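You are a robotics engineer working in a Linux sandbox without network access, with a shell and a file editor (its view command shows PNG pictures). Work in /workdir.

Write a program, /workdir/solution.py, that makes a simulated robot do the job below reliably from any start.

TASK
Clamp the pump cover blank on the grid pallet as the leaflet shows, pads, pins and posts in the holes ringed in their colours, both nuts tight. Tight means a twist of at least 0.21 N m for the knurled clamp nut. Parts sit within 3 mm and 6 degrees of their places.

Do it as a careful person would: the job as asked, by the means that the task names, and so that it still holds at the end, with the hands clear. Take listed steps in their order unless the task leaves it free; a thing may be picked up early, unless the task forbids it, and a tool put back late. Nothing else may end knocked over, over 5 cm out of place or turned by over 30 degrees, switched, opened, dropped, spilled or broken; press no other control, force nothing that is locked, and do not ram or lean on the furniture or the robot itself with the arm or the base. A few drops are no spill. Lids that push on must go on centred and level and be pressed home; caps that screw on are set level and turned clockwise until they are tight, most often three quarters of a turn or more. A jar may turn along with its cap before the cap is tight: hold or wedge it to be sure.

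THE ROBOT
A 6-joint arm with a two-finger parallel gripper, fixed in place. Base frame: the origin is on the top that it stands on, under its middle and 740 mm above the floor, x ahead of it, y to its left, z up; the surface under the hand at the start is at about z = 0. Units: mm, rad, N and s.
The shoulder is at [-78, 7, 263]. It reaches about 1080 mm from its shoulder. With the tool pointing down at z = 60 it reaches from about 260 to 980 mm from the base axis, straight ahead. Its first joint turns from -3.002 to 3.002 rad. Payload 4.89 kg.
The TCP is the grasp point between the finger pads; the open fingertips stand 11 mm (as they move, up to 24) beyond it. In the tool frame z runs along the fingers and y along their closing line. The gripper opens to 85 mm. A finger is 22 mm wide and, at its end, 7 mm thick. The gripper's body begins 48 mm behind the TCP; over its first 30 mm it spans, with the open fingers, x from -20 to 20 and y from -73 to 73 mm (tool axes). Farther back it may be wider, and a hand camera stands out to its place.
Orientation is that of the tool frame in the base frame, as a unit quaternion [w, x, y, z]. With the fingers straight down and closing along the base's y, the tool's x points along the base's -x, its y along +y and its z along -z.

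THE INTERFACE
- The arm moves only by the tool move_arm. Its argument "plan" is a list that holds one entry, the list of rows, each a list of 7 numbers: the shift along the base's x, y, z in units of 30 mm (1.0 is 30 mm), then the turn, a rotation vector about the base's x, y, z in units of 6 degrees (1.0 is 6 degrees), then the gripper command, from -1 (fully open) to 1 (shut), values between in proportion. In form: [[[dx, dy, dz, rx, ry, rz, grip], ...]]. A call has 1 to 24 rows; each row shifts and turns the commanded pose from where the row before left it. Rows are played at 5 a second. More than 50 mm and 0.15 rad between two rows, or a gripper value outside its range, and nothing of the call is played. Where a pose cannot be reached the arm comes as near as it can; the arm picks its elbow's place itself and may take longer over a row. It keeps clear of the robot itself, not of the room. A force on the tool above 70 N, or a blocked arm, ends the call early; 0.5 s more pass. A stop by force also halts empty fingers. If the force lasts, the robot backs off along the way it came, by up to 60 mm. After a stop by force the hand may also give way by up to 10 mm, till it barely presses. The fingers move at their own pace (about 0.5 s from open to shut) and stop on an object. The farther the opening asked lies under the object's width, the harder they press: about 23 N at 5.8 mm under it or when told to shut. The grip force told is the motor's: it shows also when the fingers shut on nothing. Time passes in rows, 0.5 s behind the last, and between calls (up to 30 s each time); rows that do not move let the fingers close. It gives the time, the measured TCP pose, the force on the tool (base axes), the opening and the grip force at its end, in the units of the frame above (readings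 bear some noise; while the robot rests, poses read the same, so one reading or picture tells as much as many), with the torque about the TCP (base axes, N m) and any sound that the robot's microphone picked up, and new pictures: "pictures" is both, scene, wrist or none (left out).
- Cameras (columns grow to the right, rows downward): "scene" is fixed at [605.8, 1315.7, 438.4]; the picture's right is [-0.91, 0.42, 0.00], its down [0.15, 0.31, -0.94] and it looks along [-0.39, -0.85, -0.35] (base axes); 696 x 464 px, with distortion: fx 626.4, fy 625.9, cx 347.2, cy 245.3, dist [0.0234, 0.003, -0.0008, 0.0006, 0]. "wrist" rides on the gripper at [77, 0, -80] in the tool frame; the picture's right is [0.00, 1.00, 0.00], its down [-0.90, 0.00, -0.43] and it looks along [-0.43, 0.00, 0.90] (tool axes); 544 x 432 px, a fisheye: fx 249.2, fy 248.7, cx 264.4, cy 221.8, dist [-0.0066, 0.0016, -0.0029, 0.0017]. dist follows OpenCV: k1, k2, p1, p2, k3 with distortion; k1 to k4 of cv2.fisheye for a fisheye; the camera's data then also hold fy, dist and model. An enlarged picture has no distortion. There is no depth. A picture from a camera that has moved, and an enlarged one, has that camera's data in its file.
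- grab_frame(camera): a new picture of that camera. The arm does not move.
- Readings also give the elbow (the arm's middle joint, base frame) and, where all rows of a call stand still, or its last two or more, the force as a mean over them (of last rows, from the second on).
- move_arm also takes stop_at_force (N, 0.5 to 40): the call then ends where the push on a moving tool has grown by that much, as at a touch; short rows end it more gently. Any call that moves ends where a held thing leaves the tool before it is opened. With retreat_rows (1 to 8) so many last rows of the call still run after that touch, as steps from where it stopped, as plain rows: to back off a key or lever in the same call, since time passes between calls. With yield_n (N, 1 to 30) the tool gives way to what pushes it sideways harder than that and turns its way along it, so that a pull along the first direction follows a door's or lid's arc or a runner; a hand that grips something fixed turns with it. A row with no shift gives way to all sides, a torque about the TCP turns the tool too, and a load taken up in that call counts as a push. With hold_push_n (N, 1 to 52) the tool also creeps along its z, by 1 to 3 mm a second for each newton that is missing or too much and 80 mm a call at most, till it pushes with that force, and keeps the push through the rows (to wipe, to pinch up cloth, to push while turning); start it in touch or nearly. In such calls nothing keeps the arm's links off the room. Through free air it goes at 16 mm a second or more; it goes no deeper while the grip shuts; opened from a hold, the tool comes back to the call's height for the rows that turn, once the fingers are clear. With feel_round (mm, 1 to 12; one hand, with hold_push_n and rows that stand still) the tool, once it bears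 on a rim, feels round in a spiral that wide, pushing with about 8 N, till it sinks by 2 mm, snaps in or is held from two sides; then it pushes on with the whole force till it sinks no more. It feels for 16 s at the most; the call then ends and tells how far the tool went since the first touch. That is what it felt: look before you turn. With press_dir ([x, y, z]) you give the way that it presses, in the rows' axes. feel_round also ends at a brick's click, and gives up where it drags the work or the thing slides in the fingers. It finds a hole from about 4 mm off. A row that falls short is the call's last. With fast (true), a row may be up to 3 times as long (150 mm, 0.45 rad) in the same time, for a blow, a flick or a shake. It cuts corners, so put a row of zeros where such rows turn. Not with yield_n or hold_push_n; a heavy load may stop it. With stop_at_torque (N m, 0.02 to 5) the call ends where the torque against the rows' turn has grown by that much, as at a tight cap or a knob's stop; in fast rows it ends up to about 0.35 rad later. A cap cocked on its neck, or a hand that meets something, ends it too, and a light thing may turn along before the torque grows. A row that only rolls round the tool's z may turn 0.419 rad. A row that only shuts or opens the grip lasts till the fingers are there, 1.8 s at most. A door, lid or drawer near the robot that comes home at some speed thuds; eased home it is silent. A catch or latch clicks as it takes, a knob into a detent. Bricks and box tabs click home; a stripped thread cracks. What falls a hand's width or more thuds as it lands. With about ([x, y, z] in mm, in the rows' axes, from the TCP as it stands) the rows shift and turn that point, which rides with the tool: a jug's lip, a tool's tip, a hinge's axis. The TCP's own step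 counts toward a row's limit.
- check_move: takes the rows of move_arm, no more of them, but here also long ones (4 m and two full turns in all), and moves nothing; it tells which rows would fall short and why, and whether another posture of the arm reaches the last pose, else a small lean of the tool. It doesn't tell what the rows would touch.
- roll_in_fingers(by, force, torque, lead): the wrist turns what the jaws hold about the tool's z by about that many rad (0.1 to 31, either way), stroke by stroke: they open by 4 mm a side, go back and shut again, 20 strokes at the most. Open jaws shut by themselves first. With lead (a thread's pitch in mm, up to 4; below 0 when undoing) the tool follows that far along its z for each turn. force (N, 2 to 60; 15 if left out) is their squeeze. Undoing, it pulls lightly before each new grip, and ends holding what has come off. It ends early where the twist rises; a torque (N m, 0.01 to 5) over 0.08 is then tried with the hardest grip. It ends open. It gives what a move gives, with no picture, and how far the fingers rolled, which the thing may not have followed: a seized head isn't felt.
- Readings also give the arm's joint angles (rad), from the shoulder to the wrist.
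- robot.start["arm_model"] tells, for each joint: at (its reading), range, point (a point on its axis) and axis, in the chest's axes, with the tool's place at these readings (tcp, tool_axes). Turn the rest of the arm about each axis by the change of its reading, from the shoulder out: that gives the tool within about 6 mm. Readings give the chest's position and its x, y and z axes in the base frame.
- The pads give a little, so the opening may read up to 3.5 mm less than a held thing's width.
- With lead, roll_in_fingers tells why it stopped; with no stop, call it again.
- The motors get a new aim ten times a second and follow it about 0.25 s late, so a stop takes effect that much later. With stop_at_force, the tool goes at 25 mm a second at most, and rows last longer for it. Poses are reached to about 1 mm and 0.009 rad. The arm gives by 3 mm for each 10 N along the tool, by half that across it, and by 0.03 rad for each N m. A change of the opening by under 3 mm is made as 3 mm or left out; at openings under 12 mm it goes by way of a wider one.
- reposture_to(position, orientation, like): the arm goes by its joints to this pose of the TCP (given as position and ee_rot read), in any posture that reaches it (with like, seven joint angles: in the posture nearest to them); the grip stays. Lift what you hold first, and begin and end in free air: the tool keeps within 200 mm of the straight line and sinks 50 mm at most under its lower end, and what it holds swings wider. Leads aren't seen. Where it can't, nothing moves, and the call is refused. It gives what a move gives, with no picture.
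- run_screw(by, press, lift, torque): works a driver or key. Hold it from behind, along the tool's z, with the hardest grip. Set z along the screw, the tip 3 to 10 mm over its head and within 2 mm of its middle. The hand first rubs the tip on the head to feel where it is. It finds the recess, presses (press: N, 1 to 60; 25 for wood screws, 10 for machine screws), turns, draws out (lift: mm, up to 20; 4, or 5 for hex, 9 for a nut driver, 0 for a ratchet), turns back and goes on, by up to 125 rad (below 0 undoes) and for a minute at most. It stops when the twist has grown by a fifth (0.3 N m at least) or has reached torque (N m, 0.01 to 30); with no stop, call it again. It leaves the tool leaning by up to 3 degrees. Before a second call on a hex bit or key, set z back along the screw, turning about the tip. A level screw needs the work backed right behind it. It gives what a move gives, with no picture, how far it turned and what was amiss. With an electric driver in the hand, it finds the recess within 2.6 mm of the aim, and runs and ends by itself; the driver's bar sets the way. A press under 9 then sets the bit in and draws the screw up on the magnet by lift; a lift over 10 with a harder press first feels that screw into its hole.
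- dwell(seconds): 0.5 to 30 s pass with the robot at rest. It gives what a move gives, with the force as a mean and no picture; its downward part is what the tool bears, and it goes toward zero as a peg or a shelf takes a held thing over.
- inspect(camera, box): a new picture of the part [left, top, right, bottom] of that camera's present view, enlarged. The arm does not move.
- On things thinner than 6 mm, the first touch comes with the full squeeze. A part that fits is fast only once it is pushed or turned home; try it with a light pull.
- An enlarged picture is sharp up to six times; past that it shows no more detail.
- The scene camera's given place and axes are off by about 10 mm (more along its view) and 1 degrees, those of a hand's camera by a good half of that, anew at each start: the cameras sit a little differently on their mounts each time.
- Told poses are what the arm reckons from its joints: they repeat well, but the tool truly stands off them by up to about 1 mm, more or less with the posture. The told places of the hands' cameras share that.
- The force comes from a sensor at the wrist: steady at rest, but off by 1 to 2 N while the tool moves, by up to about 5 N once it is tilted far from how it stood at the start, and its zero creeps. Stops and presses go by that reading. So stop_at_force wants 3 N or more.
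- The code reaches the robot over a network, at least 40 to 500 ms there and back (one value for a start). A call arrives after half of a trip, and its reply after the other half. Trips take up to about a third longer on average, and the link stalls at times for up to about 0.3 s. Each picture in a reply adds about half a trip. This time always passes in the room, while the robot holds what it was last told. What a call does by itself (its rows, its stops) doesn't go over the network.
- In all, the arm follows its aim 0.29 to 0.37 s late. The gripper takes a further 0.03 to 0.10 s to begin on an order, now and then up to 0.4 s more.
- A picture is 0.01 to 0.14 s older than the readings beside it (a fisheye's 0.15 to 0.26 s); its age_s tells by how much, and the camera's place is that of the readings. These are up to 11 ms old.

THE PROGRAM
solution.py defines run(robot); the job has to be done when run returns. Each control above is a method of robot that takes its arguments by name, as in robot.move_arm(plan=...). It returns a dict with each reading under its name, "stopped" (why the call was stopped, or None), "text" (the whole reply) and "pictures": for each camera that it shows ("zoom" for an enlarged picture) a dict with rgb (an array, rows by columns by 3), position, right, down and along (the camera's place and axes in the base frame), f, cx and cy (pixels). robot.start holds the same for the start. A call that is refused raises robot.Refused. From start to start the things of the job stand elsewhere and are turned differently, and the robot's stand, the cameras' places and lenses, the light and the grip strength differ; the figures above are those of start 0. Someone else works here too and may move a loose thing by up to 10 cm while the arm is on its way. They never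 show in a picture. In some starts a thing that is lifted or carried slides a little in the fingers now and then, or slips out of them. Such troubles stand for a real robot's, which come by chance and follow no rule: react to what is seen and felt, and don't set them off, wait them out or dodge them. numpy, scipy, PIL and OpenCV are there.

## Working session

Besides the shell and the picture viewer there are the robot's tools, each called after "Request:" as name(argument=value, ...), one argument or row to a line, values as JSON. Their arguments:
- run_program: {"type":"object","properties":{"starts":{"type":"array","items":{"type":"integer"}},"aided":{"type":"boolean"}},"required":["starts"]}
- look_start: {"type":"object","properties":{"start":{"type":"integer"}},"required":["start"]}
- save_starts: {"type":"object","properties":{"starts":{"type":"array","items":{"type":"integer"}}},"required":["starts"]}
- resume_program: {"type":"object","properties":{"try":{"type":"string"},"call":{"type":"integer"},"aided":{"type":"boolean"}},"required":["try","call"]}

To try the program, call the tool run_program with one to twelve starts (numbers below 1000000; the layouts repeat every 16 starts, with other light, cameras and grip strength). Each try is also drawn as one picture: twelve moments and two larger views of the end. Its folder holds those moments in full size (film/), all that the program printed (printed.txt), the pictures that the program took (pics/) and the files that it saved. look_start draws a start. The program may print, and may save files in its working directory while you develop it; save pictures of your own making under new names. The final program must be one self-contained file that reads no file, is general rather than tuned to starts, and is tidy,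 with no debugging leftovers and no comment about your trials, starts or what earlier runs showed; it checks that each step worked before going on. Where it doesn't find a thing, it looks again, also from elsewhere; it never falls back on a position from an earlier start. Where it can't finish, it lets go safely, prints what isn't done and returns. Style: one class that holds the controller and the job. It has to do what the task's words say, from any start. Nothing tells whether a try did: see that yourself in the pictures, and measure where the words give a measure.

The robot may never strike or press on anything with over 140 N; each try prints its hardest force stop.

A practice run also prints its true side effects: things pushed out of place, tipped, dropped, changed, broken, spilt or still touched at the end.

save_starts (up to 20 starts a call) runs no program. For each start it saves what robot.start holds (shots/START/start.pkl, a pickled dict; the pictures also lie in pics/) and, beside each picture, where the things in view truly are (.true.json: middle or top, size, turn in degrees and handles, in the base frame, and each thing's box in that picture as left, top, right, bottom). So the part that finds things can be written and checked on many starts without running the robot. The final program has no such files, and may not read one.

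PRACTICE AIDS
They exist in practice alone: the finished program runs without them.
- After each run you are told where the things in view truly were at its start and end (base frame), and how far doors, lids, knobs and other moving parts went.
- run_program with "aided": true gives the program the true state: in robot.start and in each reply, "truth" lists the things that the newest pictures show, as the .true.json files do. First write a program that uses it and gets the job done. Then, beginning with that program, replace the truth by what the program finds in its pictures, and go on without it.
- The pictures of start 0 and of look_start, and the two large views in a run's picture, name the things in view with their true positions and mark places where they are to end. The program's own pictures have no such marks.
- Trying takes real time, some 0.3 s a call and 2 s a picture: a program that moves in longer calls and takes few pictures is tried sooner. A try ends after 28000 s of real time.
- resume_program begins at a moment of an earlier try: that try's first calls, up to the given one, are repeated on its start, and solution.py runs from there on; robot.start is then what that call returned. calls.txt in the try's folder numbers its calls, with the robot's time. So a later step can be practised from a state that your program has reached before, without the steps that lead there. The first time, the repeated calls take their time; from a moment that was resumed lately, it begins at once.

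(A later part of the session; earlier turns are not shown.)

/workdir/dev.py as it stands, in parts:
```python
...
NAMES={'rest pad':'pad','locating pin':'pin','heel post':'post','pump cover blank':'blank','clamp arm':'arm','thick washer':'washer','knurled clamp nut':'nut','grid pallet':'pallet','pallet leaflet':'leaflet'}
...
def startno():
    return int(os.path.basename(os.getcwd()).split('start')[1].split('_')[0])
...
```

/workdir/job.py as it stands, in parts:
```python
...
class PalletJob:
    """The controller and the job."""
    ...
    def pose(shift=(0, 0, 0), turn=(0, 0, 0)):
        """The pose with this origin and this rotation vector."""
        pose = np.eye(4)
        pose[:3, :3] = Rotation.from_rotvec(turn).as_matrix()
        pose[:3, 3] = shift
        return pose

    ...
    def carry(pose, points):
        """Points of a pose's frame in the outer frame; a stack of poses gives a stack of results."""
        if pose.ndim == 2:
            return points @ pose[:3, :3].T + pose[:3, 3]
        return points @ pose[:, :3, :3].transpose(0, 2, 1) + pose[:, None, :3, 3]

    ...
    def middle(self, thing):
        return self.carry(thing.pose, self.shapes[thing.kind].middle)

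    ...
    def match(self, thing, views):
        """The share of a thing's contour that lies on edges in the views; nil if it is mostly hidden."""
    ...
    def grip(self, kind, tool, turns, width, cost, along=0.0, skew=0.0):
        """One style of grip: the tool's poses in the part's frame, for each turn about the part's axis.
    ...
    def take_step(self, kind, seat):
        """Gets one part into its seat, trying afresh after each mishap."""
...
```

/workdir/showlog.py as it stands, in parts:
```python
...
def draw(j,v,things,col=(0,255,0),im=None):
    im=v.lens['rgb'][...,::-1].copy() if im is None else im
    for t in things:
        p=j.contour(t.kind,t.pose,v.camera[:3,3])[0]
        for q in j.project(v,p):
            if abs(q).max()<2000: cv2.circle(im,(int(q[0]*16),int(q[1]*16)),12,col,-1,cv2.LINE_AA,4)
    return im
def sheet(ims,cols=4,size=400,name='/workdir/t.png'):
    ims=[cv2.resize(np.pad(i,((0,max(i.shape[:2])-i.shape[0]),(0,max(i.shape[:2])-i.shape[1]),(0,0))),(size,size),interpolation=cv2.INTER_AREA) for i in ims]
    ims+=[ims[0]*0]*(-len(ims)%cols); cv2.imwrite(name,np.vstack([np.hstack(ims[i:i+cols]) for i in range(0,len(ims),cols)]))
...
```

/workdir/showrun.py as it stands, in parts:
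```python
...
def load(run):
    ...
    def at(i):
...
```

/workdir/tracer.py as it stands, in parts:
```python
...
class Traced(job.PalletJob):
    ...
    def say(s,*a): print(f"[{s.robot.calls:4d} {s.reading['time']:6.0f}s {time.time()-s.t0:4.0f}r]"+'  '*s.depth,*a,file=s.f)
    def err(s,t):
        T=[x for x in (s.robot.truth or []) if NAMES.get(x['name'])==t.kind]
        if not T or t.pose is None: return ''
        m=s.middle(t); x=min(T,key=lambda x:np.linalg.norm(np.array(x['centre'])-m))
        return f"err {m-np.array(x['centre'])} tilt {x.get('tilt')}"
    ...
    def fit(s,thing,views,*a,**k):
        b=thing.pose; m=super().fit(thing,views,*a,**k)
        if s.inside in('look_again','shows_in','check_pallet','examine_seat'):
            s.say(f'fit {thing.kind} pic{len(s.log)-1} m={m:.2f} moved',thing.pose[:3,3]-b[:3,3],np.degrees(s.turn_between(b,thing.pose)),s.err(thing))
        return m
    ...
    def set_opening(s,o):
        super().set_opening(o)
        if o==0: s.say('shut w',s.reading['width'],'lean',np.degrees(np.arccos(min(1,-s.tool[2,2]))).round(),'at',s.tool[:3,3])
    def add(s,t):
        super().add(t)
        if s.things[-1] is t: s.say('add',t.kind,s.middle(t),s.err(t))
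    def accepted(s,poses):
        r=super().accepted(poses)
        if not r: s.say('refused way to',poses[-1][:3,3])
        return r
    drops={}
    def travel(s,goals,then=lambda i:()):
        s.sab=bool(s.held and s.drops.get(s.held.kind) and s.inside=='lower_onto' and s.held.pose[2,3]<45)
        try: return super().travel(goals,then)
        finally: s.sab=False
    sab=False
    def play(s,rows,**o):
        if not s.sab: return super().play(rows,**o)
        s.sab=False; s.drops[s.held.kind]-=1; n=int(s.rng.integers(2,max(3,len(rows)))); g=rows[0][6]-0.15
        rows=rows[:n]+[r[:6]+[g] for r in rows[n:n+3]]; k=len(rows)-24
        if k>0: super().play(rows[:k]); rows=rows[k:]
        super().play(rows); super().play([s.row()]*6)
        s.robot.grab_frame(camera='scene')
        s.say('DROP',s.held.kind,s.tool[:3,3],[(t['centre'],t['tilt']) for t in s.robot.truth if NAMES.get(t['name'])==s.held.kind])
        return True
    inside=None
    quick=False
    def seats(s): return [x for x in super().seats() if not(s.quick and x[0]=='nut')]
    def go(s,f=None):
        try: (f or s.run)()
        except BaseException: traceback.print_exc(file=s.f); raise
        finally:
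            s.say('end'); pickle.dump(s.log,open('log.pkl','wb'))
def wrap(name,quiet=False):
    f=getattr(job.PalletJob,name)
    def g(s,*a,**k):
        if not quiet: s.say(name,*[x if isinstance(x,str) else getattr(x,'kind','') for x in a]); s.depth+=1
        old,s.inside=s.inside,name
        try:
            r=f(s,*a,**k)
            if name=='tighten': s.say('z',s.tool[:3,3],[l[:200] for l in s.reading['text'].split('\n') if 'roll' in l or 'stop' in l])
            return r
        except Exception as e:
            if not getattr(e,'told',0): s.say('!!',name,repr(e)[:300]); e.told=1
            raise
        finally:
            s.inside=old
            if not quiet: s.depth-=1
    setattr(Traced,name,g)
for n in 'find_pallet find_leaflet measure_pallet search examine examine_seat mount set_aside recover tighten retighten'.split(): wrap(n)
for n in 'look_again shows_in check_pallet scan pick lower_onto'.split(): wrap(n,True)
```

```bash
cd /workdir && python3 t_plan.py 2 8 12 10 13 && python3 - <<'E'
s=open('/workdir/tracer.py').read()
a=s.index('    drops={}'); b=s.index('    inside=None\n    quick')
s=s[:a]+'''    drops={}; sab=None; throw=0
    def lower_onto(s,seat):
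        if s.drops.get(s.held.kind):
            s.drops[s.held.kind]-=1; s.sab=int(s.rng.random()<0.25)
        old,s.inside=s.inside,'lower_onto'
        try: return super().lower_onto(seat)
        except Exception as e:
            s.say('!!',repr(e)[:200]); e.told=1; raise
        finally: s.sab=None; s.inside=old
    def play(s,rows,**o):
        if s.sab is None or o: return super().play(rows,**o)
        if s.sab: s.sab-=1; return super().play(rows)
        s.sab=None; n=int(s.rng.integers(max(1,len(rows)*5//10),len(rows))); g=max(-1,1-2*(s.held.width+7)/85)
        if s.rng.random()<s.throw:
            t=s.tool[:3,1]*s.rng.choice([-1,1]) if s.rng.random()<0.6 else s.tool[:3,0]*s.rng.choice([-1,1])
            super().play(rows[:max(1,len(rows)//3)]); rows=[s.row((0,0,6),t*0.14)]*int(s.rng.integers(3,7)); n=len(rows); rows+=[s.row()]*3
        rows=rows[:n]+[r[:6]+[g] for r in rows[n:n+2]]; rows+=[s.row()[:6]+[g]]*2; k=len(rows)-24
        if k>0: super().play(rows[:k]); rows=rows[k:]
        super().play(rows); super().play([s.row()]*10)
        s.robot.grab_frame(camera='scene'); inv=np.linalg.inv(s.pallet.pose)
        s.say('DROP',s.held.kind,s.carry(inv,s.middle(s.held)).round(),[(s.carry(inv,np.array(t['centre'])).round().tolist(),t['tilt']) for t in s.robot.truth or [] if NAMES.get(t['name'])==s.held.kind])
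        return True
'''+s[b:]
s=s.replace("if s.inside in('look_again','shows_in','check_pallet','examine_seat'):","if s.inside in('shows_in','check_pallet'):")
s=s.replace("s.say('add',t.kind,s.middle(t),s.err(t))","s.say('add',t.kind,s.middle(t),'tilt %.0f'%np.degrees(np.arccos(t.pose[2,2].clip(-1,1))),'m%.2f'%s.match(t,t.views),f'pic{len(s.log)-1}',s.err(t))")
s=s.replace("        if not r: s.say('refused way to',poses[-1][:3,3])\n","")
s=s.replace("'look_again shows_in check_pallet scan pick lower_onto'","'look_again shows_in check_pallet scan pick'")
s=s.replace("measure_pallet search examine","measure_pallet search find_again examine")
s=s.replace("            if name=='tighten':","            if name=='look_again': s.say('again',a[0].kind,f'pic{len(s.log)-1}','tilt %.0f'%np.degrees(np.arccos(a[0].pose[2,2].clip(-1,1))),s.err(a[0]))\n            if name=='tighten':")
s=s.replace("    def accepted(s,poses):\n        r=super().accepted(poses)\n        return r\n","")
s=s.replace("'at',s.tool[:3,3])\n","'at',s.tool[:3,3],'griplean',np.degrees(np.arccos(np.clip(-s.held.grip[2,2],-1,1))).round())\n")
s=s.replace("def wrap(","""def _step(s,kind,seat):
    try: job.PalletJob.take_step(s,kind,seat)
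    finally: pickle.dump(s.log,open('log.pkl','wb')) if 0 else None
def wrap(""") if 0 else s
open('/workdir/tracer.py','w').write(s)
E
cat > drop_solution.py <<'E'
import sys
sys.path.insert(0,'/workdir')
import tracer, numpy as np
def run(robot):
    t=tracer.Traced(robot); t.rng=np.random.default_rng(tracer.startno())
    t.drops=dict(pad=1,pin=1,blank=1,post=1,arm=2,washer=2,nut=2); t.throw=0.0
    t.go()
E
cp drop_solution.py solution.py; python3 -c "import tracer"; cat > tr.sh <<'E'
#!/bin/sh
# short trace summary
for d in /workdir/runs/$1*; do echo "== $(basename $d) $(tail -1 $d/trace.txt | cut -c1-22)"; awk '/ mount /{m=1} m' $d/trace.txt | grep -E 'DROP|!!|SLID|TEXT.*(left|slip|force|block)|Error|examine |set_aside|add ' | grep -v 'ended early: out of reach' | sed 's/  */ /g; s/RuntimeError//' | uniq -f3 | cut -c1-${2:-150} | head -${3:-14}; done
E
```

```text
2: blank[270. -90.] 20 op 52 c3.2 n24; post[ 763. -248.] 90 aside op 30 c11.7 n23; arm[ 166. -122.] 46 end op 85 c12.7 n2; t8
8: pad[577. 320.] 54 op 32 c8.9 n27; blank[247. -44.] 20 op 52 c3.2 n21; arm[ 196. -173.] 20 aside op 34 c5.7 n94; nut[279. 178.] 6 aside op 42 c3.8 n36; t10
12: blank[ 195. -220.] 11 op 52 c1.8 n21; post[ 573. -228.] 54 op 30 c7.5 n14; arm[  75. -239.] 54 aside op 58 c14.8 n2; t9
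10: blank[279. -96.] 11 op 52 c1.6 n20; arm[168. -70.] 46 end op 85 c12.6 n2; t8
13: blank[ 196. -178.] 20 op 52 c3.1 n22; arm[ -52. -277.] 46 aside op 44 c11.1 n15; arm[  83. -263.] 46 aside op 58 c12.5 n5; t7
```

Request:
run_program(
  starts=[18,19,22,23],
  aided=true,
)

```text
start 18: the program ran to its end; ended at 669 s after 335 calls; force stops 0; side effects: none; picture: runs/022_start18/film.png
truly, at the start (base frame, mm): rest pad middle [460.0, -61.0, 16.0], turned -27.0 degrees; rest pad middle [725.0, -31.0, 16.0], turned 10.0 degrees; rest pad middle [654.0, -299.0, 16.0], turned -55.0 degrees; locating pin middle [514.0, -268.0, 24.0], turned 97.0 degrees; locating pin middle [598.0, -258.0, 24.0], turned -98.0 degrees; heel post middle [757.0, -273.0, 9.0], turned -13.0 degrees; heel post middle [806.0, -72.0, 26.0], turned 84.0 degrees; pump cover blank middle [270.0, -90.0, 17.0], turned -145.0 degrees; clamp arm middle [304.0, -316.0, 8.0], turned -159.0 degrees; thick washer middle [147.0, -437.0, 5.0], turned -24.0 degrees; clamp arm middle [166.0, -122.0, 8.0], turned -85.0 degrees; thick washer middle [294.0, -231.0, 5.0], turned -166.0 degrees; knurled clamp nut middle [552.0, -316.0, 7.0], turned -69.0 degrees; knurled clamp nut middle [195.0, -271.0, 7.0], turned 156.0 degrees; pallet leaflet middle [543.0, -476.0, 133.0], turned 178.0 degrees; grid pallet middle [500.0, -172.0, 42.0], turned 180.0 degrees
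truly, at the end (base frame, mm): rest pad middle [535.0, -140.0, 22.0], turned -27.0 degrees; rest pad middle [535.0, -210.0, 22.0], turned -35.0 degrees; rest pad middle [538.0, -368.0, 10.0], turned -92.0 degrees; locating pin middle [514.0, -268.0, 24.0], turned 97.0 degrees; locating pin middle [620.0, -282.0, 8.0], turned -139.0 degrees; heel post middle [757.0, -273.0, 9.0], turned -13.0 degrees; heel post middle [806.0, -72.0, 26.0], turned 84.0 degrees; pump cover blank middle [270.0, -90.0, 17.0], turned -145.0 degrees; clamp arm middle [304.0, -316.0, 8.0], turned -159.0 degrees; thick washer middle [147.0, -437.0, 5.0], turned -24.0 degrees; clamp arm middle [166.0, -122.0, 8.0], turned -85.0 degrees; thick washer middle [294.0, -231.0, 5.0], turned -166.0 degrees; knurled clamp nut middle [555.0, -342.0, 7.0], turned -68.0 degrees; knurled clamp nut middle [195.0, -271.0, 7.0], turned 156.0 degrees; pallet leaflet middle [543.0, -476.0, 133.0], turned 178.0 degrees; grid pallet middle [500.0, -172.0, 42.0], turned -180.0 degrees
Setback with the pad: a move ended early: out of reach.
Setback with the pad: there is no pad that the fingers can get at.
Setback with the pad: there is no pad that the fingers can get at.
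Setback with the pad: there is no pad that the fingers can get at.
Setback with the pad: there is no pad that the fingers can get at.
Setback with the pad: there is no pad that the fingers can get at.
Setback with the pad: there is no pad that the fingers can get at.
Setback with the pad: there is no pad that the fingers can get at.
Setback with the pad: there is no pad that the fingers can get at.
Stopped: the pad could not be mounted. Not done: pad, pin, pin, blank, post, post, arm, arm, washer, washer, nut, nut, the last tightening of the nuts.

start 19: the program ran to its end; ended at 564 s after 268 calls; force stops 0; side effects: none; picture: runs/022_start19/film.png
truly, at the start (base frame, mm): rest pad middle [720.0, -79.0, 16.0], turned 41.0 degrees; rest pad middle [608.0, -340.0, 16.0], turned 40.0 degrees; rest pad middle [766.0, -128.0, 16.0], turned 3.0 degrees; locating pin middle [562.0, -320.0, 24.0], turned 89.0 degrees; locating pin middle [828.0, -148.0, 24.0], turned -34.0 degrees; heel post middle [907.0, -245.0, 26.0], turned -44.0 degrees; heel post middle [658.0, -354.0, 26.0], turned -173.0 degrees; pump cover blank middle [235.0, -236.0, 17.0], turned -155.0 degrees; clamp arm middle [168.0, -485.0, 8.0], turned -129.0 degrees; thick washer middle [522.0, -359.0, 5.0], turned -141.0 degrees; clamp arm middle [108.0, -244.0, 8.0], turned -54.0 degrees; thick washer middle [431.0, -126.0, 5.0], turned 103.0 degrees; knurled clamp nut middle [329.0, -255.0, 7.0], turned -98.0 degrees; knurled clamp nut middle [377.0, -91.0, 7.0], turned -16.0 degrees; pallet leaflet middle [502.0, -529.0, 133.0], turned -173.0 degrees
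truly, at the end (base frame, mm): rest pad middle [535.0, -260.0, 22.0], turned -4.0 degrees; rest pad middle [546.0, -417.0, 10.0], turned -60.0 degrees; rest pad middle [535.0, -190.0, 22.0], turned 18.0 degrees; locating pin middle [576.0, -379.0, 8.0], turned 92.0 degrees; locating pin middle [828.0, -148.0, 24.0], turned -34.0 degrees; heel post middle [907.0, -245.0, 26.0], turned -44.0 degrees; heel post middle [658.0, -354.0, 26.0], turned -173.0 degrees; pump cover blank middle [235.0, -236.0, 17.0], turned -155.0 degrees; clamp arm middle [168.0, -485.0, 8.0], turned -129.0 degrees; thick washer middle [520.0, -358.0, 5.0], turned -140.0 degrees; clamp arm middle [108.0, -244.0, 8.0], turned -54.0 degrees; thick washer middle [431.0, -126.0, 5.0], turned 103.0 degrees; knurled clamp nut middle [329.0, -255.0, 7.0], turned -98.0 degrees; knurled clamp nut middle [377.0, -91.0, 7.0], turned -16.0 degrees; pallet leaflet middle [502.0, -529.0, 133.0], turned -173.0 degrees; pin holder middle [760.0, -250.0, 9.0], turned 180.0 degrees
Setback with the pad: a move ended early: out of reach.
Setback with the pad: the fingers did not get the pad.
Setback with the pad: the pad lies otherwise than it seemed.
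Setback with the pad: there is no pad that the fingers can get at.
Setback with the pad: the pad is no longer where it was.
Setback with the pad: there is no pad that the fingers can get at.
Setback with the pad: there is no pad that the fingers can get at.
Setback with the pad: there is no pad that the fingers can get at.
Setback with the pad: there is no pad that the fingers can get at.
Setback with the pad: there is no pad that the fingers can get at.
Setback with the pad: there is no pad that the fingers can get at.
Stopped: the pad could not be mounted. Not done: pad, pin, pin, blank, post, post, arm, arm, washer, washer, nut, nut, the last tightening of the nuts.

start 22: the program ran to its end; ended at 622 s after 317 calls; force stops 0; side effects: none; picture: runs/022_start22/film.png
truly, at the start (base frame, mm): rest pad middle [604.0, -211.0, 16.0], turned -73.0 degrees; rest pad middle [723.0, -363.0, 16.0], turned -41.0 degrees; rest pad middle [740.0, 32.0, 16.0], turned -14.0 degrees; locating pin middle [764.0, -278.0, 24.0], turned 108.0 degrees; locating pin middle [863.0, -75.0, 24.0], turned -77.0 degrees; heel post middle [717.0, -265.0, 26.0], turned 156.0 degrees; heel post middle [561.0, -275.0, 26.0], turned 112.0 degrees; pump cover blank middle [234.0, -136.0, 17.0], turned 153.0 degrees; clamp arm middle [382.0, -257.0, 8.0], turned -39.0 degrees; thick washer middle [418.0, -30.0, 5.0], turned -120.0 degrees; clamp arm middle [93.0, -290.0, 8.0], turned 11.0 degrees; thick washer middle [315.0, -255.0, 5.0], turned -22.0 degrees; knurled clamp nut middle [524.0, -222.0, 7.0], turned -119.0 degrees; knurled clamp nut middle [459.0, -257.0, 7.0], turned -97.0 degrees; pallet leaflet middle [443.0, -418.0, 133.0], turned 177.0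 degrees
truly, at the end (base frame, mm): rest pad middle [535.0, -160.0, 22.0], turned -80.0 degrees; rest pad middle [465.0, -125.0, 22.0], turned -100.0 degrees; rest pad middle [535.0, -90.0, 22.0], turned -29.0 degrees; locating pin middle [671.0, -256.0, 8.0], turned -98.0 degrees; locating pin middle [500.0, -160.0, 30.0], turned -122.0 degrees; heel post middle [732.0, -265.0, 9.0], turned 113.0 degrees; heel post middle [561.0, -275.0, 26.0], turned 112.0 degrees; pump cover blank middle [234.0, -136.0, 17.0], turned 153.0 degrees; clamp arm middle [382.0, -257.0, 8.0], turned -39.0 degrees; thick washer middle [418.0, -30.0, 5.0], turned -120.0 degrees; clamp arm middle [93.0, -290.0, 8.0], turned 11.0 degrees; thick washer middle [315.0, -255.0, 5.0], turned -22.0 degrees; knurled clamp nut middle [524.0, -222.0, 7.0], turned -119.0 degrees; knurled clamp nut middle [459.0, -257.0, 7.0], turned -97.0 degrees; pin holder middle [760.0, -150.0, 9.0], turned 180.0 degrees; grid pallet middle [500.0, -122.0, 42.0], turned -180.0 degrees
Setback with the pad: a move ended early: out of reach.
Setback with the pin: a move ended early: out of reach.
Setback with the pin: the fingers did not get the pin.
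Setback with the pin: the pin is no longer where it was.
Setback with the pin: the pin is no longer where it was.
Setback with the pin: the pin is no longer where it was.
Setback with the pin: the pin is no longer where it was.
Setback with the pin: the pin is no longer where it was.
Setback with the pin: the pin is no longer where it was.
Setback with the pin: the pin is no longer where it was.
Stopped: the pin could not be mounted. Not done: pin, blank, post, post, arm, arm, washer, washer, nut, nut, the last tightening of the nuts.

start 23: the program ran to its end; ended at 2086 s after 1014 calls; force stops 0; side effects: none; picture: runs/022_start23/film.png
truly, at the start (base frame, mm): rest pad middle [737.0, -157.0, 16.0], turned -45.0 degrees; rest pad middle [600.0, -361.0, 16.0], turned -59.0 degrees; rest pad middle [693.0, -135.0, 16.0], turned -168.0 degrees; locating pin middle [486.0, -323.0, 24.0], turned 91.0 degrees; locating pin middle [587.0, -310.0, 24.0], turned 115.0 degrees; heel post middle [795.0, -163.0, 26.0], turned 149.0 degrees; heel post middle [645.0, -179.0, 26.0], turned 21.0 degrees; pump cover blank middle [210.0, -141.0, 17.0], turned 164.0 degrees; clamp arm middle [76.0, -262.0, 8.0], turned -65.0 degrees; thick washer middle [464.0, -365.0, 5.0], turned 173.0 degrees; clamp arm middle [146.0, -458.0, 8.0], turned 102.0 degrees; thick washer middle [307.0, -338.0, 5.0], turned 99.0 degrees; knurled clamp nut middle [256.0, -247.0, 7.0], turned 178.0 degrees; knurled clamp nut middle [195.0, -350.0, 7.0], turned -168.0 degrees
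truly, at the end (base frame, mm): rest pad middle [485.0, -260.0, 22.0], turned -85.0 degrees; rest pad middle [485.0, -190.0, 22.0], turned 175.0 degrees; locating pin middle [415.0, -190.0, 30.0], turned 152.0 degrees; locating pin middle [449.0, -260.0, 30.0], turned 149.0 degrees; heel post middle [555.0, -225.0, 32.0], turned 132.0 degrees; heel post middle [345.0, -225.0, 32.0], turned 117.0 degrees; pump cover blank middle [449.0, -225.0, 55.0], turned 178.0 degrees; clamp arm middle [373.0, -225.0, 58.0], turned -180.0 degrees; thick washer middle [515.0, -247.0, 23.0], turned 176.0 degrees; clamp arm middle [527.0, -225.0, 58.0], turned 0.0 degrees; thick washer middle [422.0, -299.0, 5.0], turned 105.0 degrees; knurled clamp nut middle [256.0, -247.0, 7.0], turned 178.0 degrees; knurled clamp nut middle [195.0, -350.0, 7.0], turned -168.0 degrees; grid pallet middle [450.0, -222.0, 42.0], turned -180.0 degrees; pin holder middle [710.0, -250.0, 9.0], turned 180.0 degrees; pallet leaflet middle [443.0, -554.0, 133.0], turned -176.0 degrees
Setback with the pad: a move ended early: out of reach.
Setback with the pad: a move ended early: stopped in row 7: the held thing left the tool; the commanded pose is now the measured one.
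Setback with the pad: a move ended early: stopped in row 23: the held thing left the tool; the commanded pose is now the measured one.
Setback with the pin: a move ended early: out of reach.
Setback with the blank: a move ended early: out of reach.
Cannot look at [  10. -146.]: no free way leads there.
Setback with the blank: there is no blank that the fingers can get at.
Setback with the post: a move ended early: out of reach.
Setback with the arm: a move ended early: out of reach.
Setback with the arm: a move ended early: out of reach.
Setback with the arm: the fingers met something on the way to the arm.
Setback with the washer: a move ended early: out of reach.
Setback with the washer: a move ended early: out of reach.
Setback with the washer: there is no washer that the fingers can get at.
Setback with the washer: there is no washer that the fingers can get at.
Setback with the washer: there is no washer that the fingers can get at.
Setback with the washer: there is no washer that the fingers can get at.
Setback with the washer: there is no washer that the fingers can get at.
Setback with the washer: there is no washer that the fingers can get at.
Stopped: the washer could not be mounted. Not done: washer, washer, nut, nut, the last tightening of the nuts.
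```

```bash
cd /workdir && ./tr.sh 022_start18 150 6; ./tr.sh 022_start19 150 14; ./tr.sh 022_start22 150 16;  ./tr.sh 022_start23 150 50
```

```text
== 022_start18 [ 335    668s  567r] e
[ 83 165s 143r] DROP pad [-53. 49. 114.] [([40.0, -114.0, 16.0], 0), ([-225.0, -145.0, 16.0], 0), ([-38.0, 193.0, 10.0], 90)]
[ 87 171s 147r] examine pad 
[ 99 190s 168r] add nut [ 554.57 -341.43 6.76] tilt 0 m0.00 pic28 err [-0.43 0.57 -0.24] tilt 0
[ 105 204s 180r] examine pad 
[ 114 217s 192r] examine pad 
[ 123 232s 205r] examine pad 
== 022_start19 [ 268    564s  449r] e
[ 80 171s 145r] DROP pad [-36. 35. 116.] [([-220.0, -146.0, 16.0], 0), ([-46.0, 192.0, 10.0], 90), ([-266.0, -97.0, 16.0], 0)]
[ 84 176s 148r] examine pad 
[ 96 197s 170r] examine pad 
[ 105 212s 185r] add pad [ 546.26 -417.38 9.87] tilt 90 m0.00 pic30 err [ 0.26 -0.38 -0.13] tilt 90
[ 113 236s 195r] !! pick ('the fingers did not get the pad')
[ 117 242s 201r] add pad [873.97 -35.8 16.43] tilt 0 m0.00 pic32 err [-1.03 -5.8 0.43] tilt 180
[ 122 254s 207r] !! pick ('the pad lies otherwise than it seemed')
[ 149 310s 237r] set_aside
[ 158 332s 251r] examine pad 
[ 167 344s 265r] add pad [702.23 -94.53 9.89] tilt 90 m0.00 pic41 err [ 0.23 -0.53 -0.11] tilt 90
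[ 186 388s 288r] !! pick ('there is no pad that the fingers can get at')
[ 189 393s 295r] add pad [ 548.6 -410.55 16.45] tilt 0 m0.00 pic45 err [2.6 6.45 6.45] tilt 90
[ 194 406s 302r] !! look_again ('the pad is no longer where it was')
[ 197 411s 307r] examine pad 
== 022_start22 [ 317    622s  481r] e
[ 75 150s 134r] DROP pad [-35. 35. 117.] [([-33.0, 34.0, 28.0], 9), ([-223.0, 238.0, 16.0], 0), ([-240.0, -157.0, 16.0], 0)]
[ 79 156s 137r] examine pad 
[ 88 166s 151r] add pad [ 533.53 -159.08 28.62] tilt 9 m0.84 pic25 err [ 0.53 -0.08 0.62] tilt 9
[ 155 303s 234r] DROP pin [-94. 86. 126.] [([-178.0, 122.0, 8.0], 90), ([-362.0, -50.0, 24.0], 0)]
[ 159 309s 241r] examine pin 
[ 168 322s 255r] add pin [ 679.29 -245.96 7.93] tilt 90 m0.00 pic39 err [ 0.29 1.04 -0.07] tilt 90
[ 194 381s 285r] !! pick ('the fingers did not get the pin')
[ 198 388s 292r] examine pin 
[ 207 403s 308r] add pin [ 670.69 -255.59 7.94] tilt 90 m0.00 pic47 err [-0.31 0.41 -0.06] tilt 90
[ 213 425s 317r] !! look_again ('the pin is no longer where it was')
[ 216 430s 325r] examine pin 
[ 225 443s 339r] add pin [ 670.65 -255.84 7.94] tilt 90 m0.00 pic52 err [-0.35 0.16 -0.06] tilt 90
[ 230 457s 345r] !! look_again ('the pin is no longer where it was')
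[ 233 462s 350r] examine pin 
[ 242 474s 366r] add pin [ 670.63 -255.63 7.94] tilt 90 m0.00 pic57 err [-0.37 0.37 -0.06] tilt 90
[ 247 489s 372r] !! look_again ('the pin is no longer where it was')
== 022_start23 [1014   2086s 1784r] e
[ 96 179s 156r] DROP pad [-59. 33. 116.] [([-97.0, 29.0, 34.0], 0), ([-150.0, 136.0, 16.0], 0), ([-243.0, -90.0, 16.0], 0)]
[ 100 184s 159r] examine pad 
[ 109 193s 173r] add pad [ 547.44 -254.1 34.41] tilt 0 m0.80 pic30 err [ 0.44 -0.1 0.41] tilt 0
[ 138 248s 203r] TEXT [ 558.1 -290.98 129.41] 0.0 ['stopped in row 7: the held thing left the tool; the commanded pose is now the measured one']
[ 138 248s 203r] !! ('a move ended early: stopped in row 7: the held thing left the tool; the commanded pose is now the measured one')
[ 142 253s 206r] examine pad 
[ 151 262s 219r] add pad [ 564.57 -320.45 9.88] tilt 90 m0.00 pic38 err [-0.43 -0.45 -0.12] tilt 90
[ 180 322s 252r] TEXT [ 426.15 -214.15 250.73] 0.0 ['stopped in row 23: the held thing left the tool; the commanded pose is now the measured one']
[ 180 322s 252r] !! ('a move ended early: stopped in row 23: the held thing left the tool; the commanded pose is now the measured one')
[ 184 327s 255r] examine pad 
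[ 202 358s 283r] examine pad 
[ 211 370s 298r] add pad [ 538.33 -252.21 27.35] tilt 90 m0.71 pic52 err [ 0.33 0.79 -0.65] tilt 91
[ 226 411s 321r] SLID [2.36 0.09 4.57] [0.01 5.2 0.01] err [-0.46 1.28 -1.15] tilt 3
[ 248 452s 352r] DROP pin [-0. 34. 51.] [([-36.0, 98.0, 24.0], 0), ([-0.0, 35.0, 30.0], 1)]
[ 252 458s 356r] examine pin 
[ 261 467s 372r] add pin [ 449.64 -260.65 29.73] tilt 0 m0.54 pic61 err [-0.36 -0.65 -0.27] tilt 0
[ 292 531s 411r] DROP blank [-21. 0. 173.] [([6.0, -4.0, 66.0], 37)]
[ 296 536s 414r] examine blank 
[ 314 573s 457r] examine blank 
[ 323 586s 479r] examine blank 
[ 332 609s 504r] examine blank 
[ 341 632s 524r] examine blank 
[ 350 651s 543r] examine blank 
[ 359 673s 564r] examine blank 
[ 368 693s 584r] examine blank 
[ 377 716s 604r] examine blank 
[ 386 737s 622r] examine blank 
[ 398 772s 649r] add pad [ 265.7 -252.38 16.45] tilt 0 m0.00 pic100 err [-149.3 -27.38 -5.55] tilt 0
[ 441 883s 721r] examine blank 
[ 450 897s 739r] examine blank 
[ 459 917s 761r] examine blank 
[ 468 938s 783r] examine blank 
[ 477 961s 806r] examine blank 
[ 486 983s 827r] examine blank 
[ 495 1004s 847r] examine blank 
[ 504 1025s 869r] examine blank 
[ 513 1046s 891r] examine blank 
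[ 522 1067s 913r] examine blank 
[ 531 1089s 935r] examine blank 
[ 540 1111s 953r] examine blank 
[ 549 1132s 974r] examine blank 
[ 558 1154s 994r] examine blank 
[ 567 1174s 1017r] examine blank 
[ 576 1197s 1035r] examine blank 
[ 585 1217s 1057r] examine blank 
[ 594 1240s 1080r] examine blank 
[ 603 1262s 1103r] examine blank 
[ 612 1284s 1123r] examine blank 
[ 621 1305s 1144r] examine blank 
[ 657 1395s 1221r] !! pick ('there is no blank that the fingers can get at')
```

```bash
cd /workdir && ./tr.sh 022_start23 150 150 | tail -n +51 | head -50; cat > t_v.py <<'E'
"""view logged pics from several runs: t_v.py run:idx,idx[:kinds] ..."""
from showrun import *
ims=[]
for a in sys.argv[1:]:
    r,idx,*k=a.split(':'); j,at,log=load(r)
    for i in eval('['+idx+']'):
        v=at(i); im=draw(j,v,[t for t in j.things if k and t.kind in k[0]]); cv2.putText(im,f'{r[-2:]}:{i}',(5,25),0,0.8,(0,255,255),2); ims.append(im)
sheet(ims,cols=min(4,len(ims)),size=400)
E
python3 t_v.py 022_start18:24,25,26,28 022_start22:48,53:pin 022_start19:31,32:pad 022_start23:67,68,69,70
```

```text
[ 657 1395s 1221r] !! pick ('there is no blank that the fingers can get at')
[ 669 1418s 1242r] examine blank 
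[ 678 1431s 1265r] examine blank 
[ 687 1457s 1290r] examine blank 
[ 696 1479s 1311r] examine blank 
[ 705 1499s 1333r] examine blank 
[ 714 1520s 1354r] add blank [ 443.7 -220.98 66.03] tilt 37 m0.72 pic203 err [-0.3 0.02 0.03] tilt 37
[ 747 1602s 1410r] DROP post [-118. -5. 122.] [([-345.0, -62.0, 26.0], 0), ([-154.0, -4.0, 13.0], 71)]
[ 751 1608s 1413r] examine post 
[ 760 1617s 1425r] add post [ 603.4 -220.73 12.64] tilt 71 m0.81 pic211 err [-0.6 0.27 -0.36] tilt 71
[ 772 1645s 1441r] SLID [-2.45 0.19 11.73] [0.02 0.73 0. ] err [-3.37 0.68 -4.05] tilt 1
[ 812 1727s 1497r] DROP arm [-66. 16. 109.] [([374.0, 37.0, 8.0], 0), ([-57.0, 93.0, 8.0], 180)]
[ 816 1732s 1500r] examine arm 
[ 825 1741s 1519r] add arm [ 507.1 -318.04 8. ] tilt 0 m0.00 pic222 err [ 0.1 -0.04 0. ] tilt 180
[ 838 1777s 1536r] DROP arm [-77. 0. 147.] [([374.0, 36.0, 8.0], 0), ([-79.0, 77.0, 8.0], 0)]
[ 842 1783s 1539r] examine arm 
[ 851 1791s 1557r] add arm [ 529.43 -302.57 8. ] tilt 0 m0.00 pic227 err [ 0.43 -0.57 0. ] tilt 0
[ 859 1824s 1573r] !! pick ('the fingers met something on the way to the arm')
[ 862 1828s 1580r] add arm [ 529.57 -303.14 7.98] tilt 0 m0.00 pic229 err [ 0.57 -1.14 -0.02] tilt 0
[ 913 1930s 1654r] DROP washer [-9. 50. 96.] [([-14.0, 140.0, 5.0], 0), ([28.0, 74.0, 5.0], 0)]
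[ 917 1935s 1657r] examine washer 
[ 926 1944s 1670r] add washer [ 422.08 -299.58 4.85] tilt 0 m0.00 pic240 err [ 0.08 -0.58 -0.15] tilt 0
[ 939 1973s 1685r] DROP washer [-70. -1. 105.] [([-65.0, 22.0, 23.0], 0), ([28.0, 74.0, 5.0], 0)]
[ 943 1979s 1688r] examine washer 
[ 952 1988s 1701r] add washer [ 514.83 -246.97 23.13] tilt 0 m0.69 pic245 err [-0.17 0.03 0.13] tilt 0
[ 952 1988s 1701r] !! pick ('there is no washer that the fingers can get at')
[ 955 1997s 1705r] examine washer 
[ 964 2006s 1717r] add washer [ 514.44 -246.83 22.6 ] tilt 0 m0.69 pic249 err [-0.56 0.17 -0.4 ] tilt 0
[ 964 2006s 1718r] !! pick ('there is no washer that the fingers can get at')
[ 967 2015s 1721r] examine washer 
[ 976 2024s 1733r] add washer [ 514.85 -246.77 22.63] tilt 0 m0.70 pic253 err [-0.15 0.23 -0.37] tilt 0
[ 976 2024s 1733r] !! pick ('there is no washer that the fingers can get at')
[ 979 2033s 1737r] examine washer 
[ 988 2042s 1749r] add washer [ 514.67 -246.84 22.8 ] tilt 0 m0.69 pic257 err [-0.33 0.16 -0.2 ] tilt 0
[ 988 2042s 1749r] !! pick ('there is no washer that the fingers can get at')
[ 991 2051s 1754r] examine washer 
[1000 2060s 1765r] add washer [ 514.69 -246.92 22.89] tilt 0 m0.67 pic261 err [-0.31 0.08 -0.11] tilt 0
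[1000 2060s 1765r] !! pick ('there is no washer that the fingers can get at')
[1003 2068s 1769r] examine washer 
[1012 2077s 1781r] add washer [ 514.72 -246.98 23. ] tilt 0 m0.67 pic265 err [-0.28 0.02 0. ] tilt 0
[1012 2077s 1781r] !! pick ('there is no washer that the fingers can get at')
```

View /workdir/t.png

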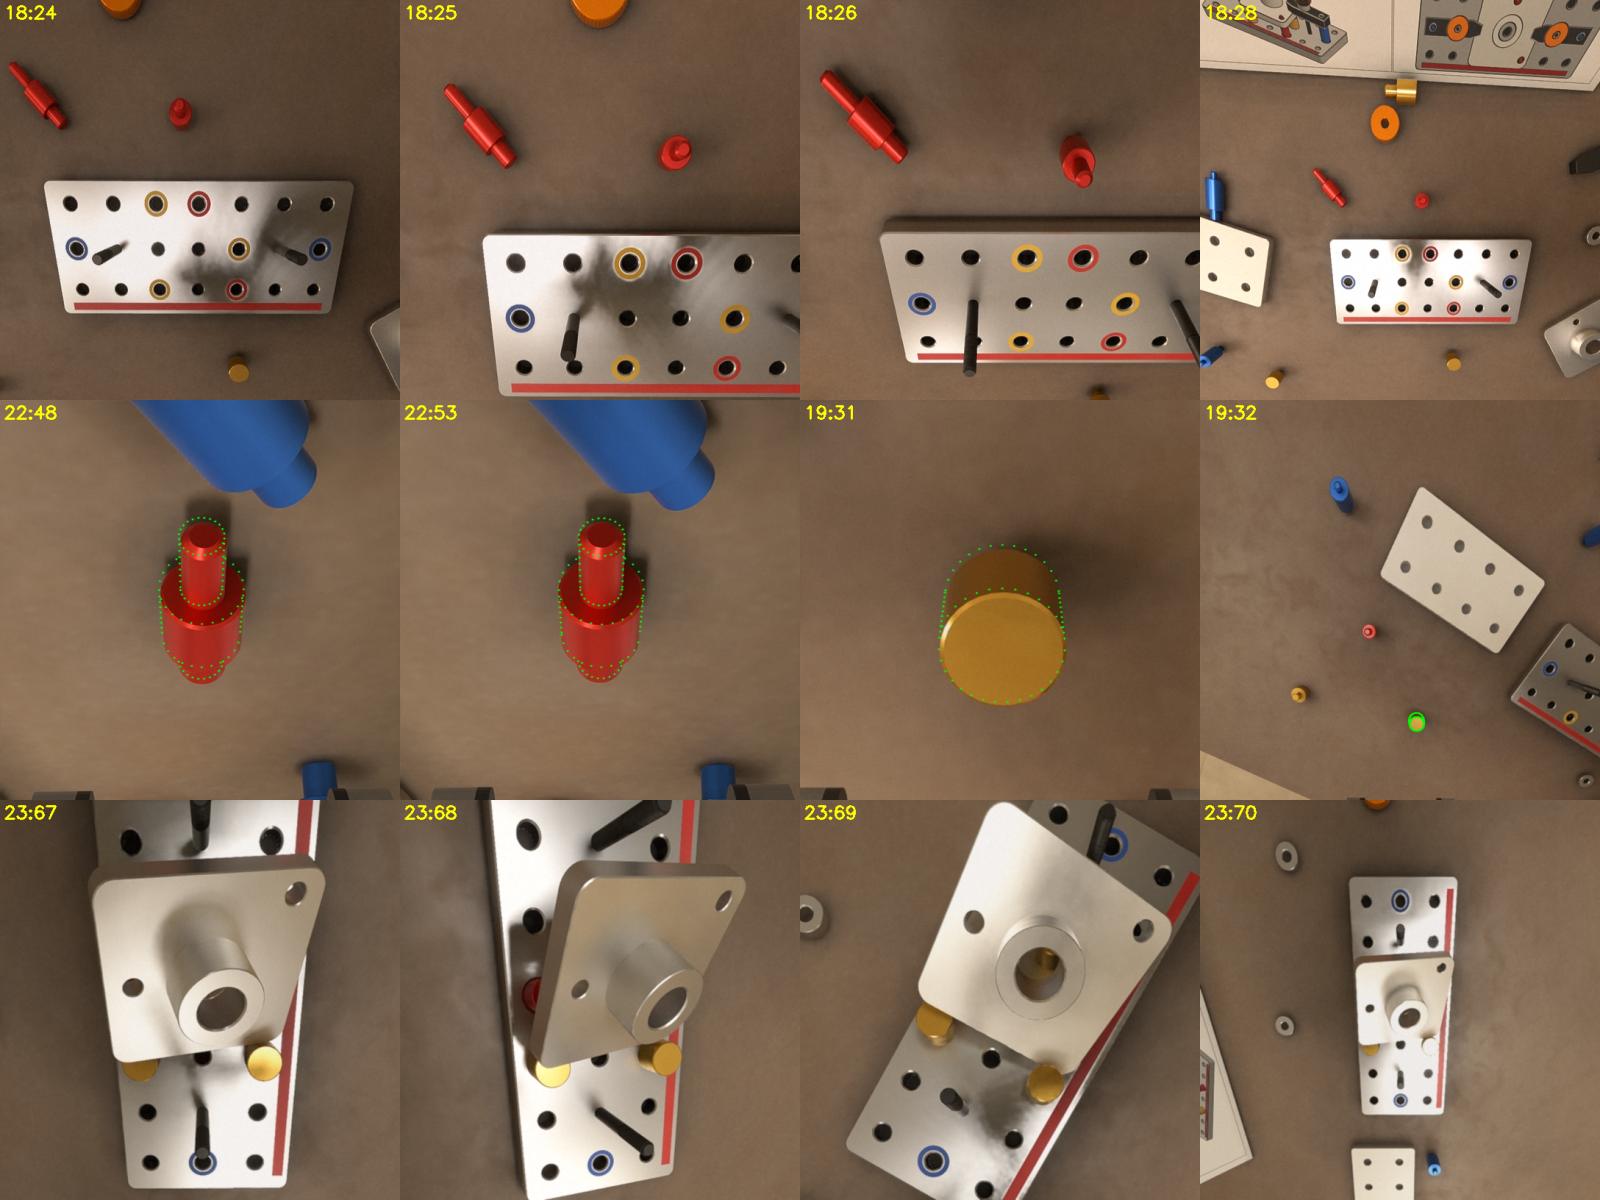

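```bash
cd /workdir && awk '{n=substr($0,2,4)+0; if (n>=105 && n<=186) print}' runs/022_start19/trace.txt | cut -c1-170 | head -24; echo; awk '{n=substr($0,2,4)+0; if (n>=168 && n<=198) print}' runs/022_start22/trace.txt | cut -c1-170 | tail -9; echo;  awk '{n=substr($0,2,4)+0; if (n>=851 && n<=875) print}' runs/022_start23/trace.txt | cut -c1-170; python3 t_v.py 022_start22:39,42,43,44:pin,post 022_start23:228,229,230:arm 022_start19:33:pad
```

```text
[ 105    212s  185r]         add pad [ 546.26 -417.38    9.87] tilt 90 m0.00 pic30 err [ 0.26 -0.38 -0.13] tilt 90
[ 105    212s  185r]     search    
[ 105    212s  185r]     search    
[ 105    212s  185r] mount pad 
[ 110    227s  192r]   again pad pic31 tilt 0 err [-0.04 -0.45  0.4 ] tilt 0
[ 112    234s  194r]   touch False left [0. 0. 0.] F [-0.1, -0.2, 0.5] w 32.0 
[ 113    236s  195r]   shut w 0.0 lean 0.0 at [ 765.28 -128.43   40.74] griplean 0.0
[ 113    236s  195r]   !! pick RuntimeError('the fingers did not get the pad')
[ 113    236s  195r] recover pad 
[ 114    238s  196r]   find_again pad 
[ 114    238s  196r]     search    
[ 117    242s  201r]       add pad [873.97 -35.8   16.43] tilt 0 m0.00 pic32 err [-1.03 -5.8   0.43] tilt 180
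[ 117    242s  201r]     search    
[ 117    242s  201r]     search    
[ 117    242s  201r] mount pad 
[ 122    254s  207r]   again pad pic33 tilt 180 err [ 0.59 -1.41  0.43] tilt 180
[ 122    254s  207r]   !! pick RuntimeError('the pad lies otherwise than it seemed')
[ 122    254s  207r] recover pad 
[ 122    254s  207r] mount pad 
[ 127    263s  212r]   again pad pic34 tilt 0 err [-0.4  -0.51  0.44] tilt 0
[ 129    269s  214r]   touch False left [0. 0. 0.] F [0.3, 0.4, 0.2] w 32.0 
[ 130    271s  216r]   shut w 20.1 lean 0.0 at [719.48 -78.92  40.29] griplean 0.0
[ 134    277s  220r]   grip [0. 0. 0.] [0. 0. 0.] err [-0.09 -0.03  0.57] tilt 0
[ 134    277s  220r]   fit pallet pic35 m=0.71 moved [-0.    0.43 -0.01] [ 0.    0.   -0.02] err [ 0.37 -0.37  0.24] tilt 0

[ 186    363s  277r] mount pin 
[ 191    373s  282r]   again pin pic43 tilt 90 err [ 0.41  1.26 -0.06] tilt 90
[ 193    379s  283r]   touch False left [0. 0. 0.] F [0.2, 0.7, -0.5] w 27.6 
[ 194    381s  285r]   shut w 0.0 lean 35.0 at [ 695.65 -252.12   34.95] griplean 54.0
[ 194    381s  285r]   !! pick RuntimeError('the fingers did not get the pin')
[ 194    381s  285r] recover pin 
[ 195    384s  287r]   find_again pin 
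[ 195    384s  287r]     search    
[ 198    388s  292r]       examine pin 

[ 851   1791s 1557r]       add arm [ 529.43 -302.57    8.  ] tilt 0 m0.00 pic227 err [ 0.43 -0.57  0.  ] tilt 0
[ 851   1791s 1557r] mount arm 
[ 857   1818s 1568r]   again arm pic228 tilt 0 err [ 0.34 -0.31 -0.04] tilt 0
[ 859   1824s 1573r]   touch True left [-0.74 -0.8   2.85] F [-0.8, -2.8, 0.3] w 33.5 
[ 859   1824s 1573r]   !! pick RuntimeError('the fingers met something on the way to the arm')
[ 859   1824s 1573r] recover arm 
[ 859   1824s 1573r]   find_again arm 
[ 859   1824s 1573r]     search    
[ 862   1828s 1580r]       add arm [ 529.57 -303.14    7.98] tilt 0 m0.00 pic229 err [ 0.57 -1.14 -0.02] tilt 0
[ 862   1828s 1580r]     search    
[ 862   1828s 1580r]     search    
[ 862   1828s 1580r] mount arm 
[ 867   1839s 1586r]   again arm pic230 tilt 0 err [ 0.3  -0.29 -0.13] tilt 0
[ 869   1844s 1589r]   touch False left [0. 0. 0.] F [-0.4, -3.0, 1.2] w 33.5 
[ 870   1846s 1591r]   shut w 22.0 lean 6.0 at [ 522.13 -305.3    27.52] griplean 6.0
[ 874   1851s 1597r]   grip [0. 0. 0.] [0. 0. 0.] err [ 0.29 -0.1  -0.72] tilt 0
[ 874   1851s 1597r]   fit pallet pic231 m=0.88 moved [ 0.14 -0.   -0.  ] [-0.    0.    0.02] err [ 0.15 -0.1   0.37] tilt 0
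```

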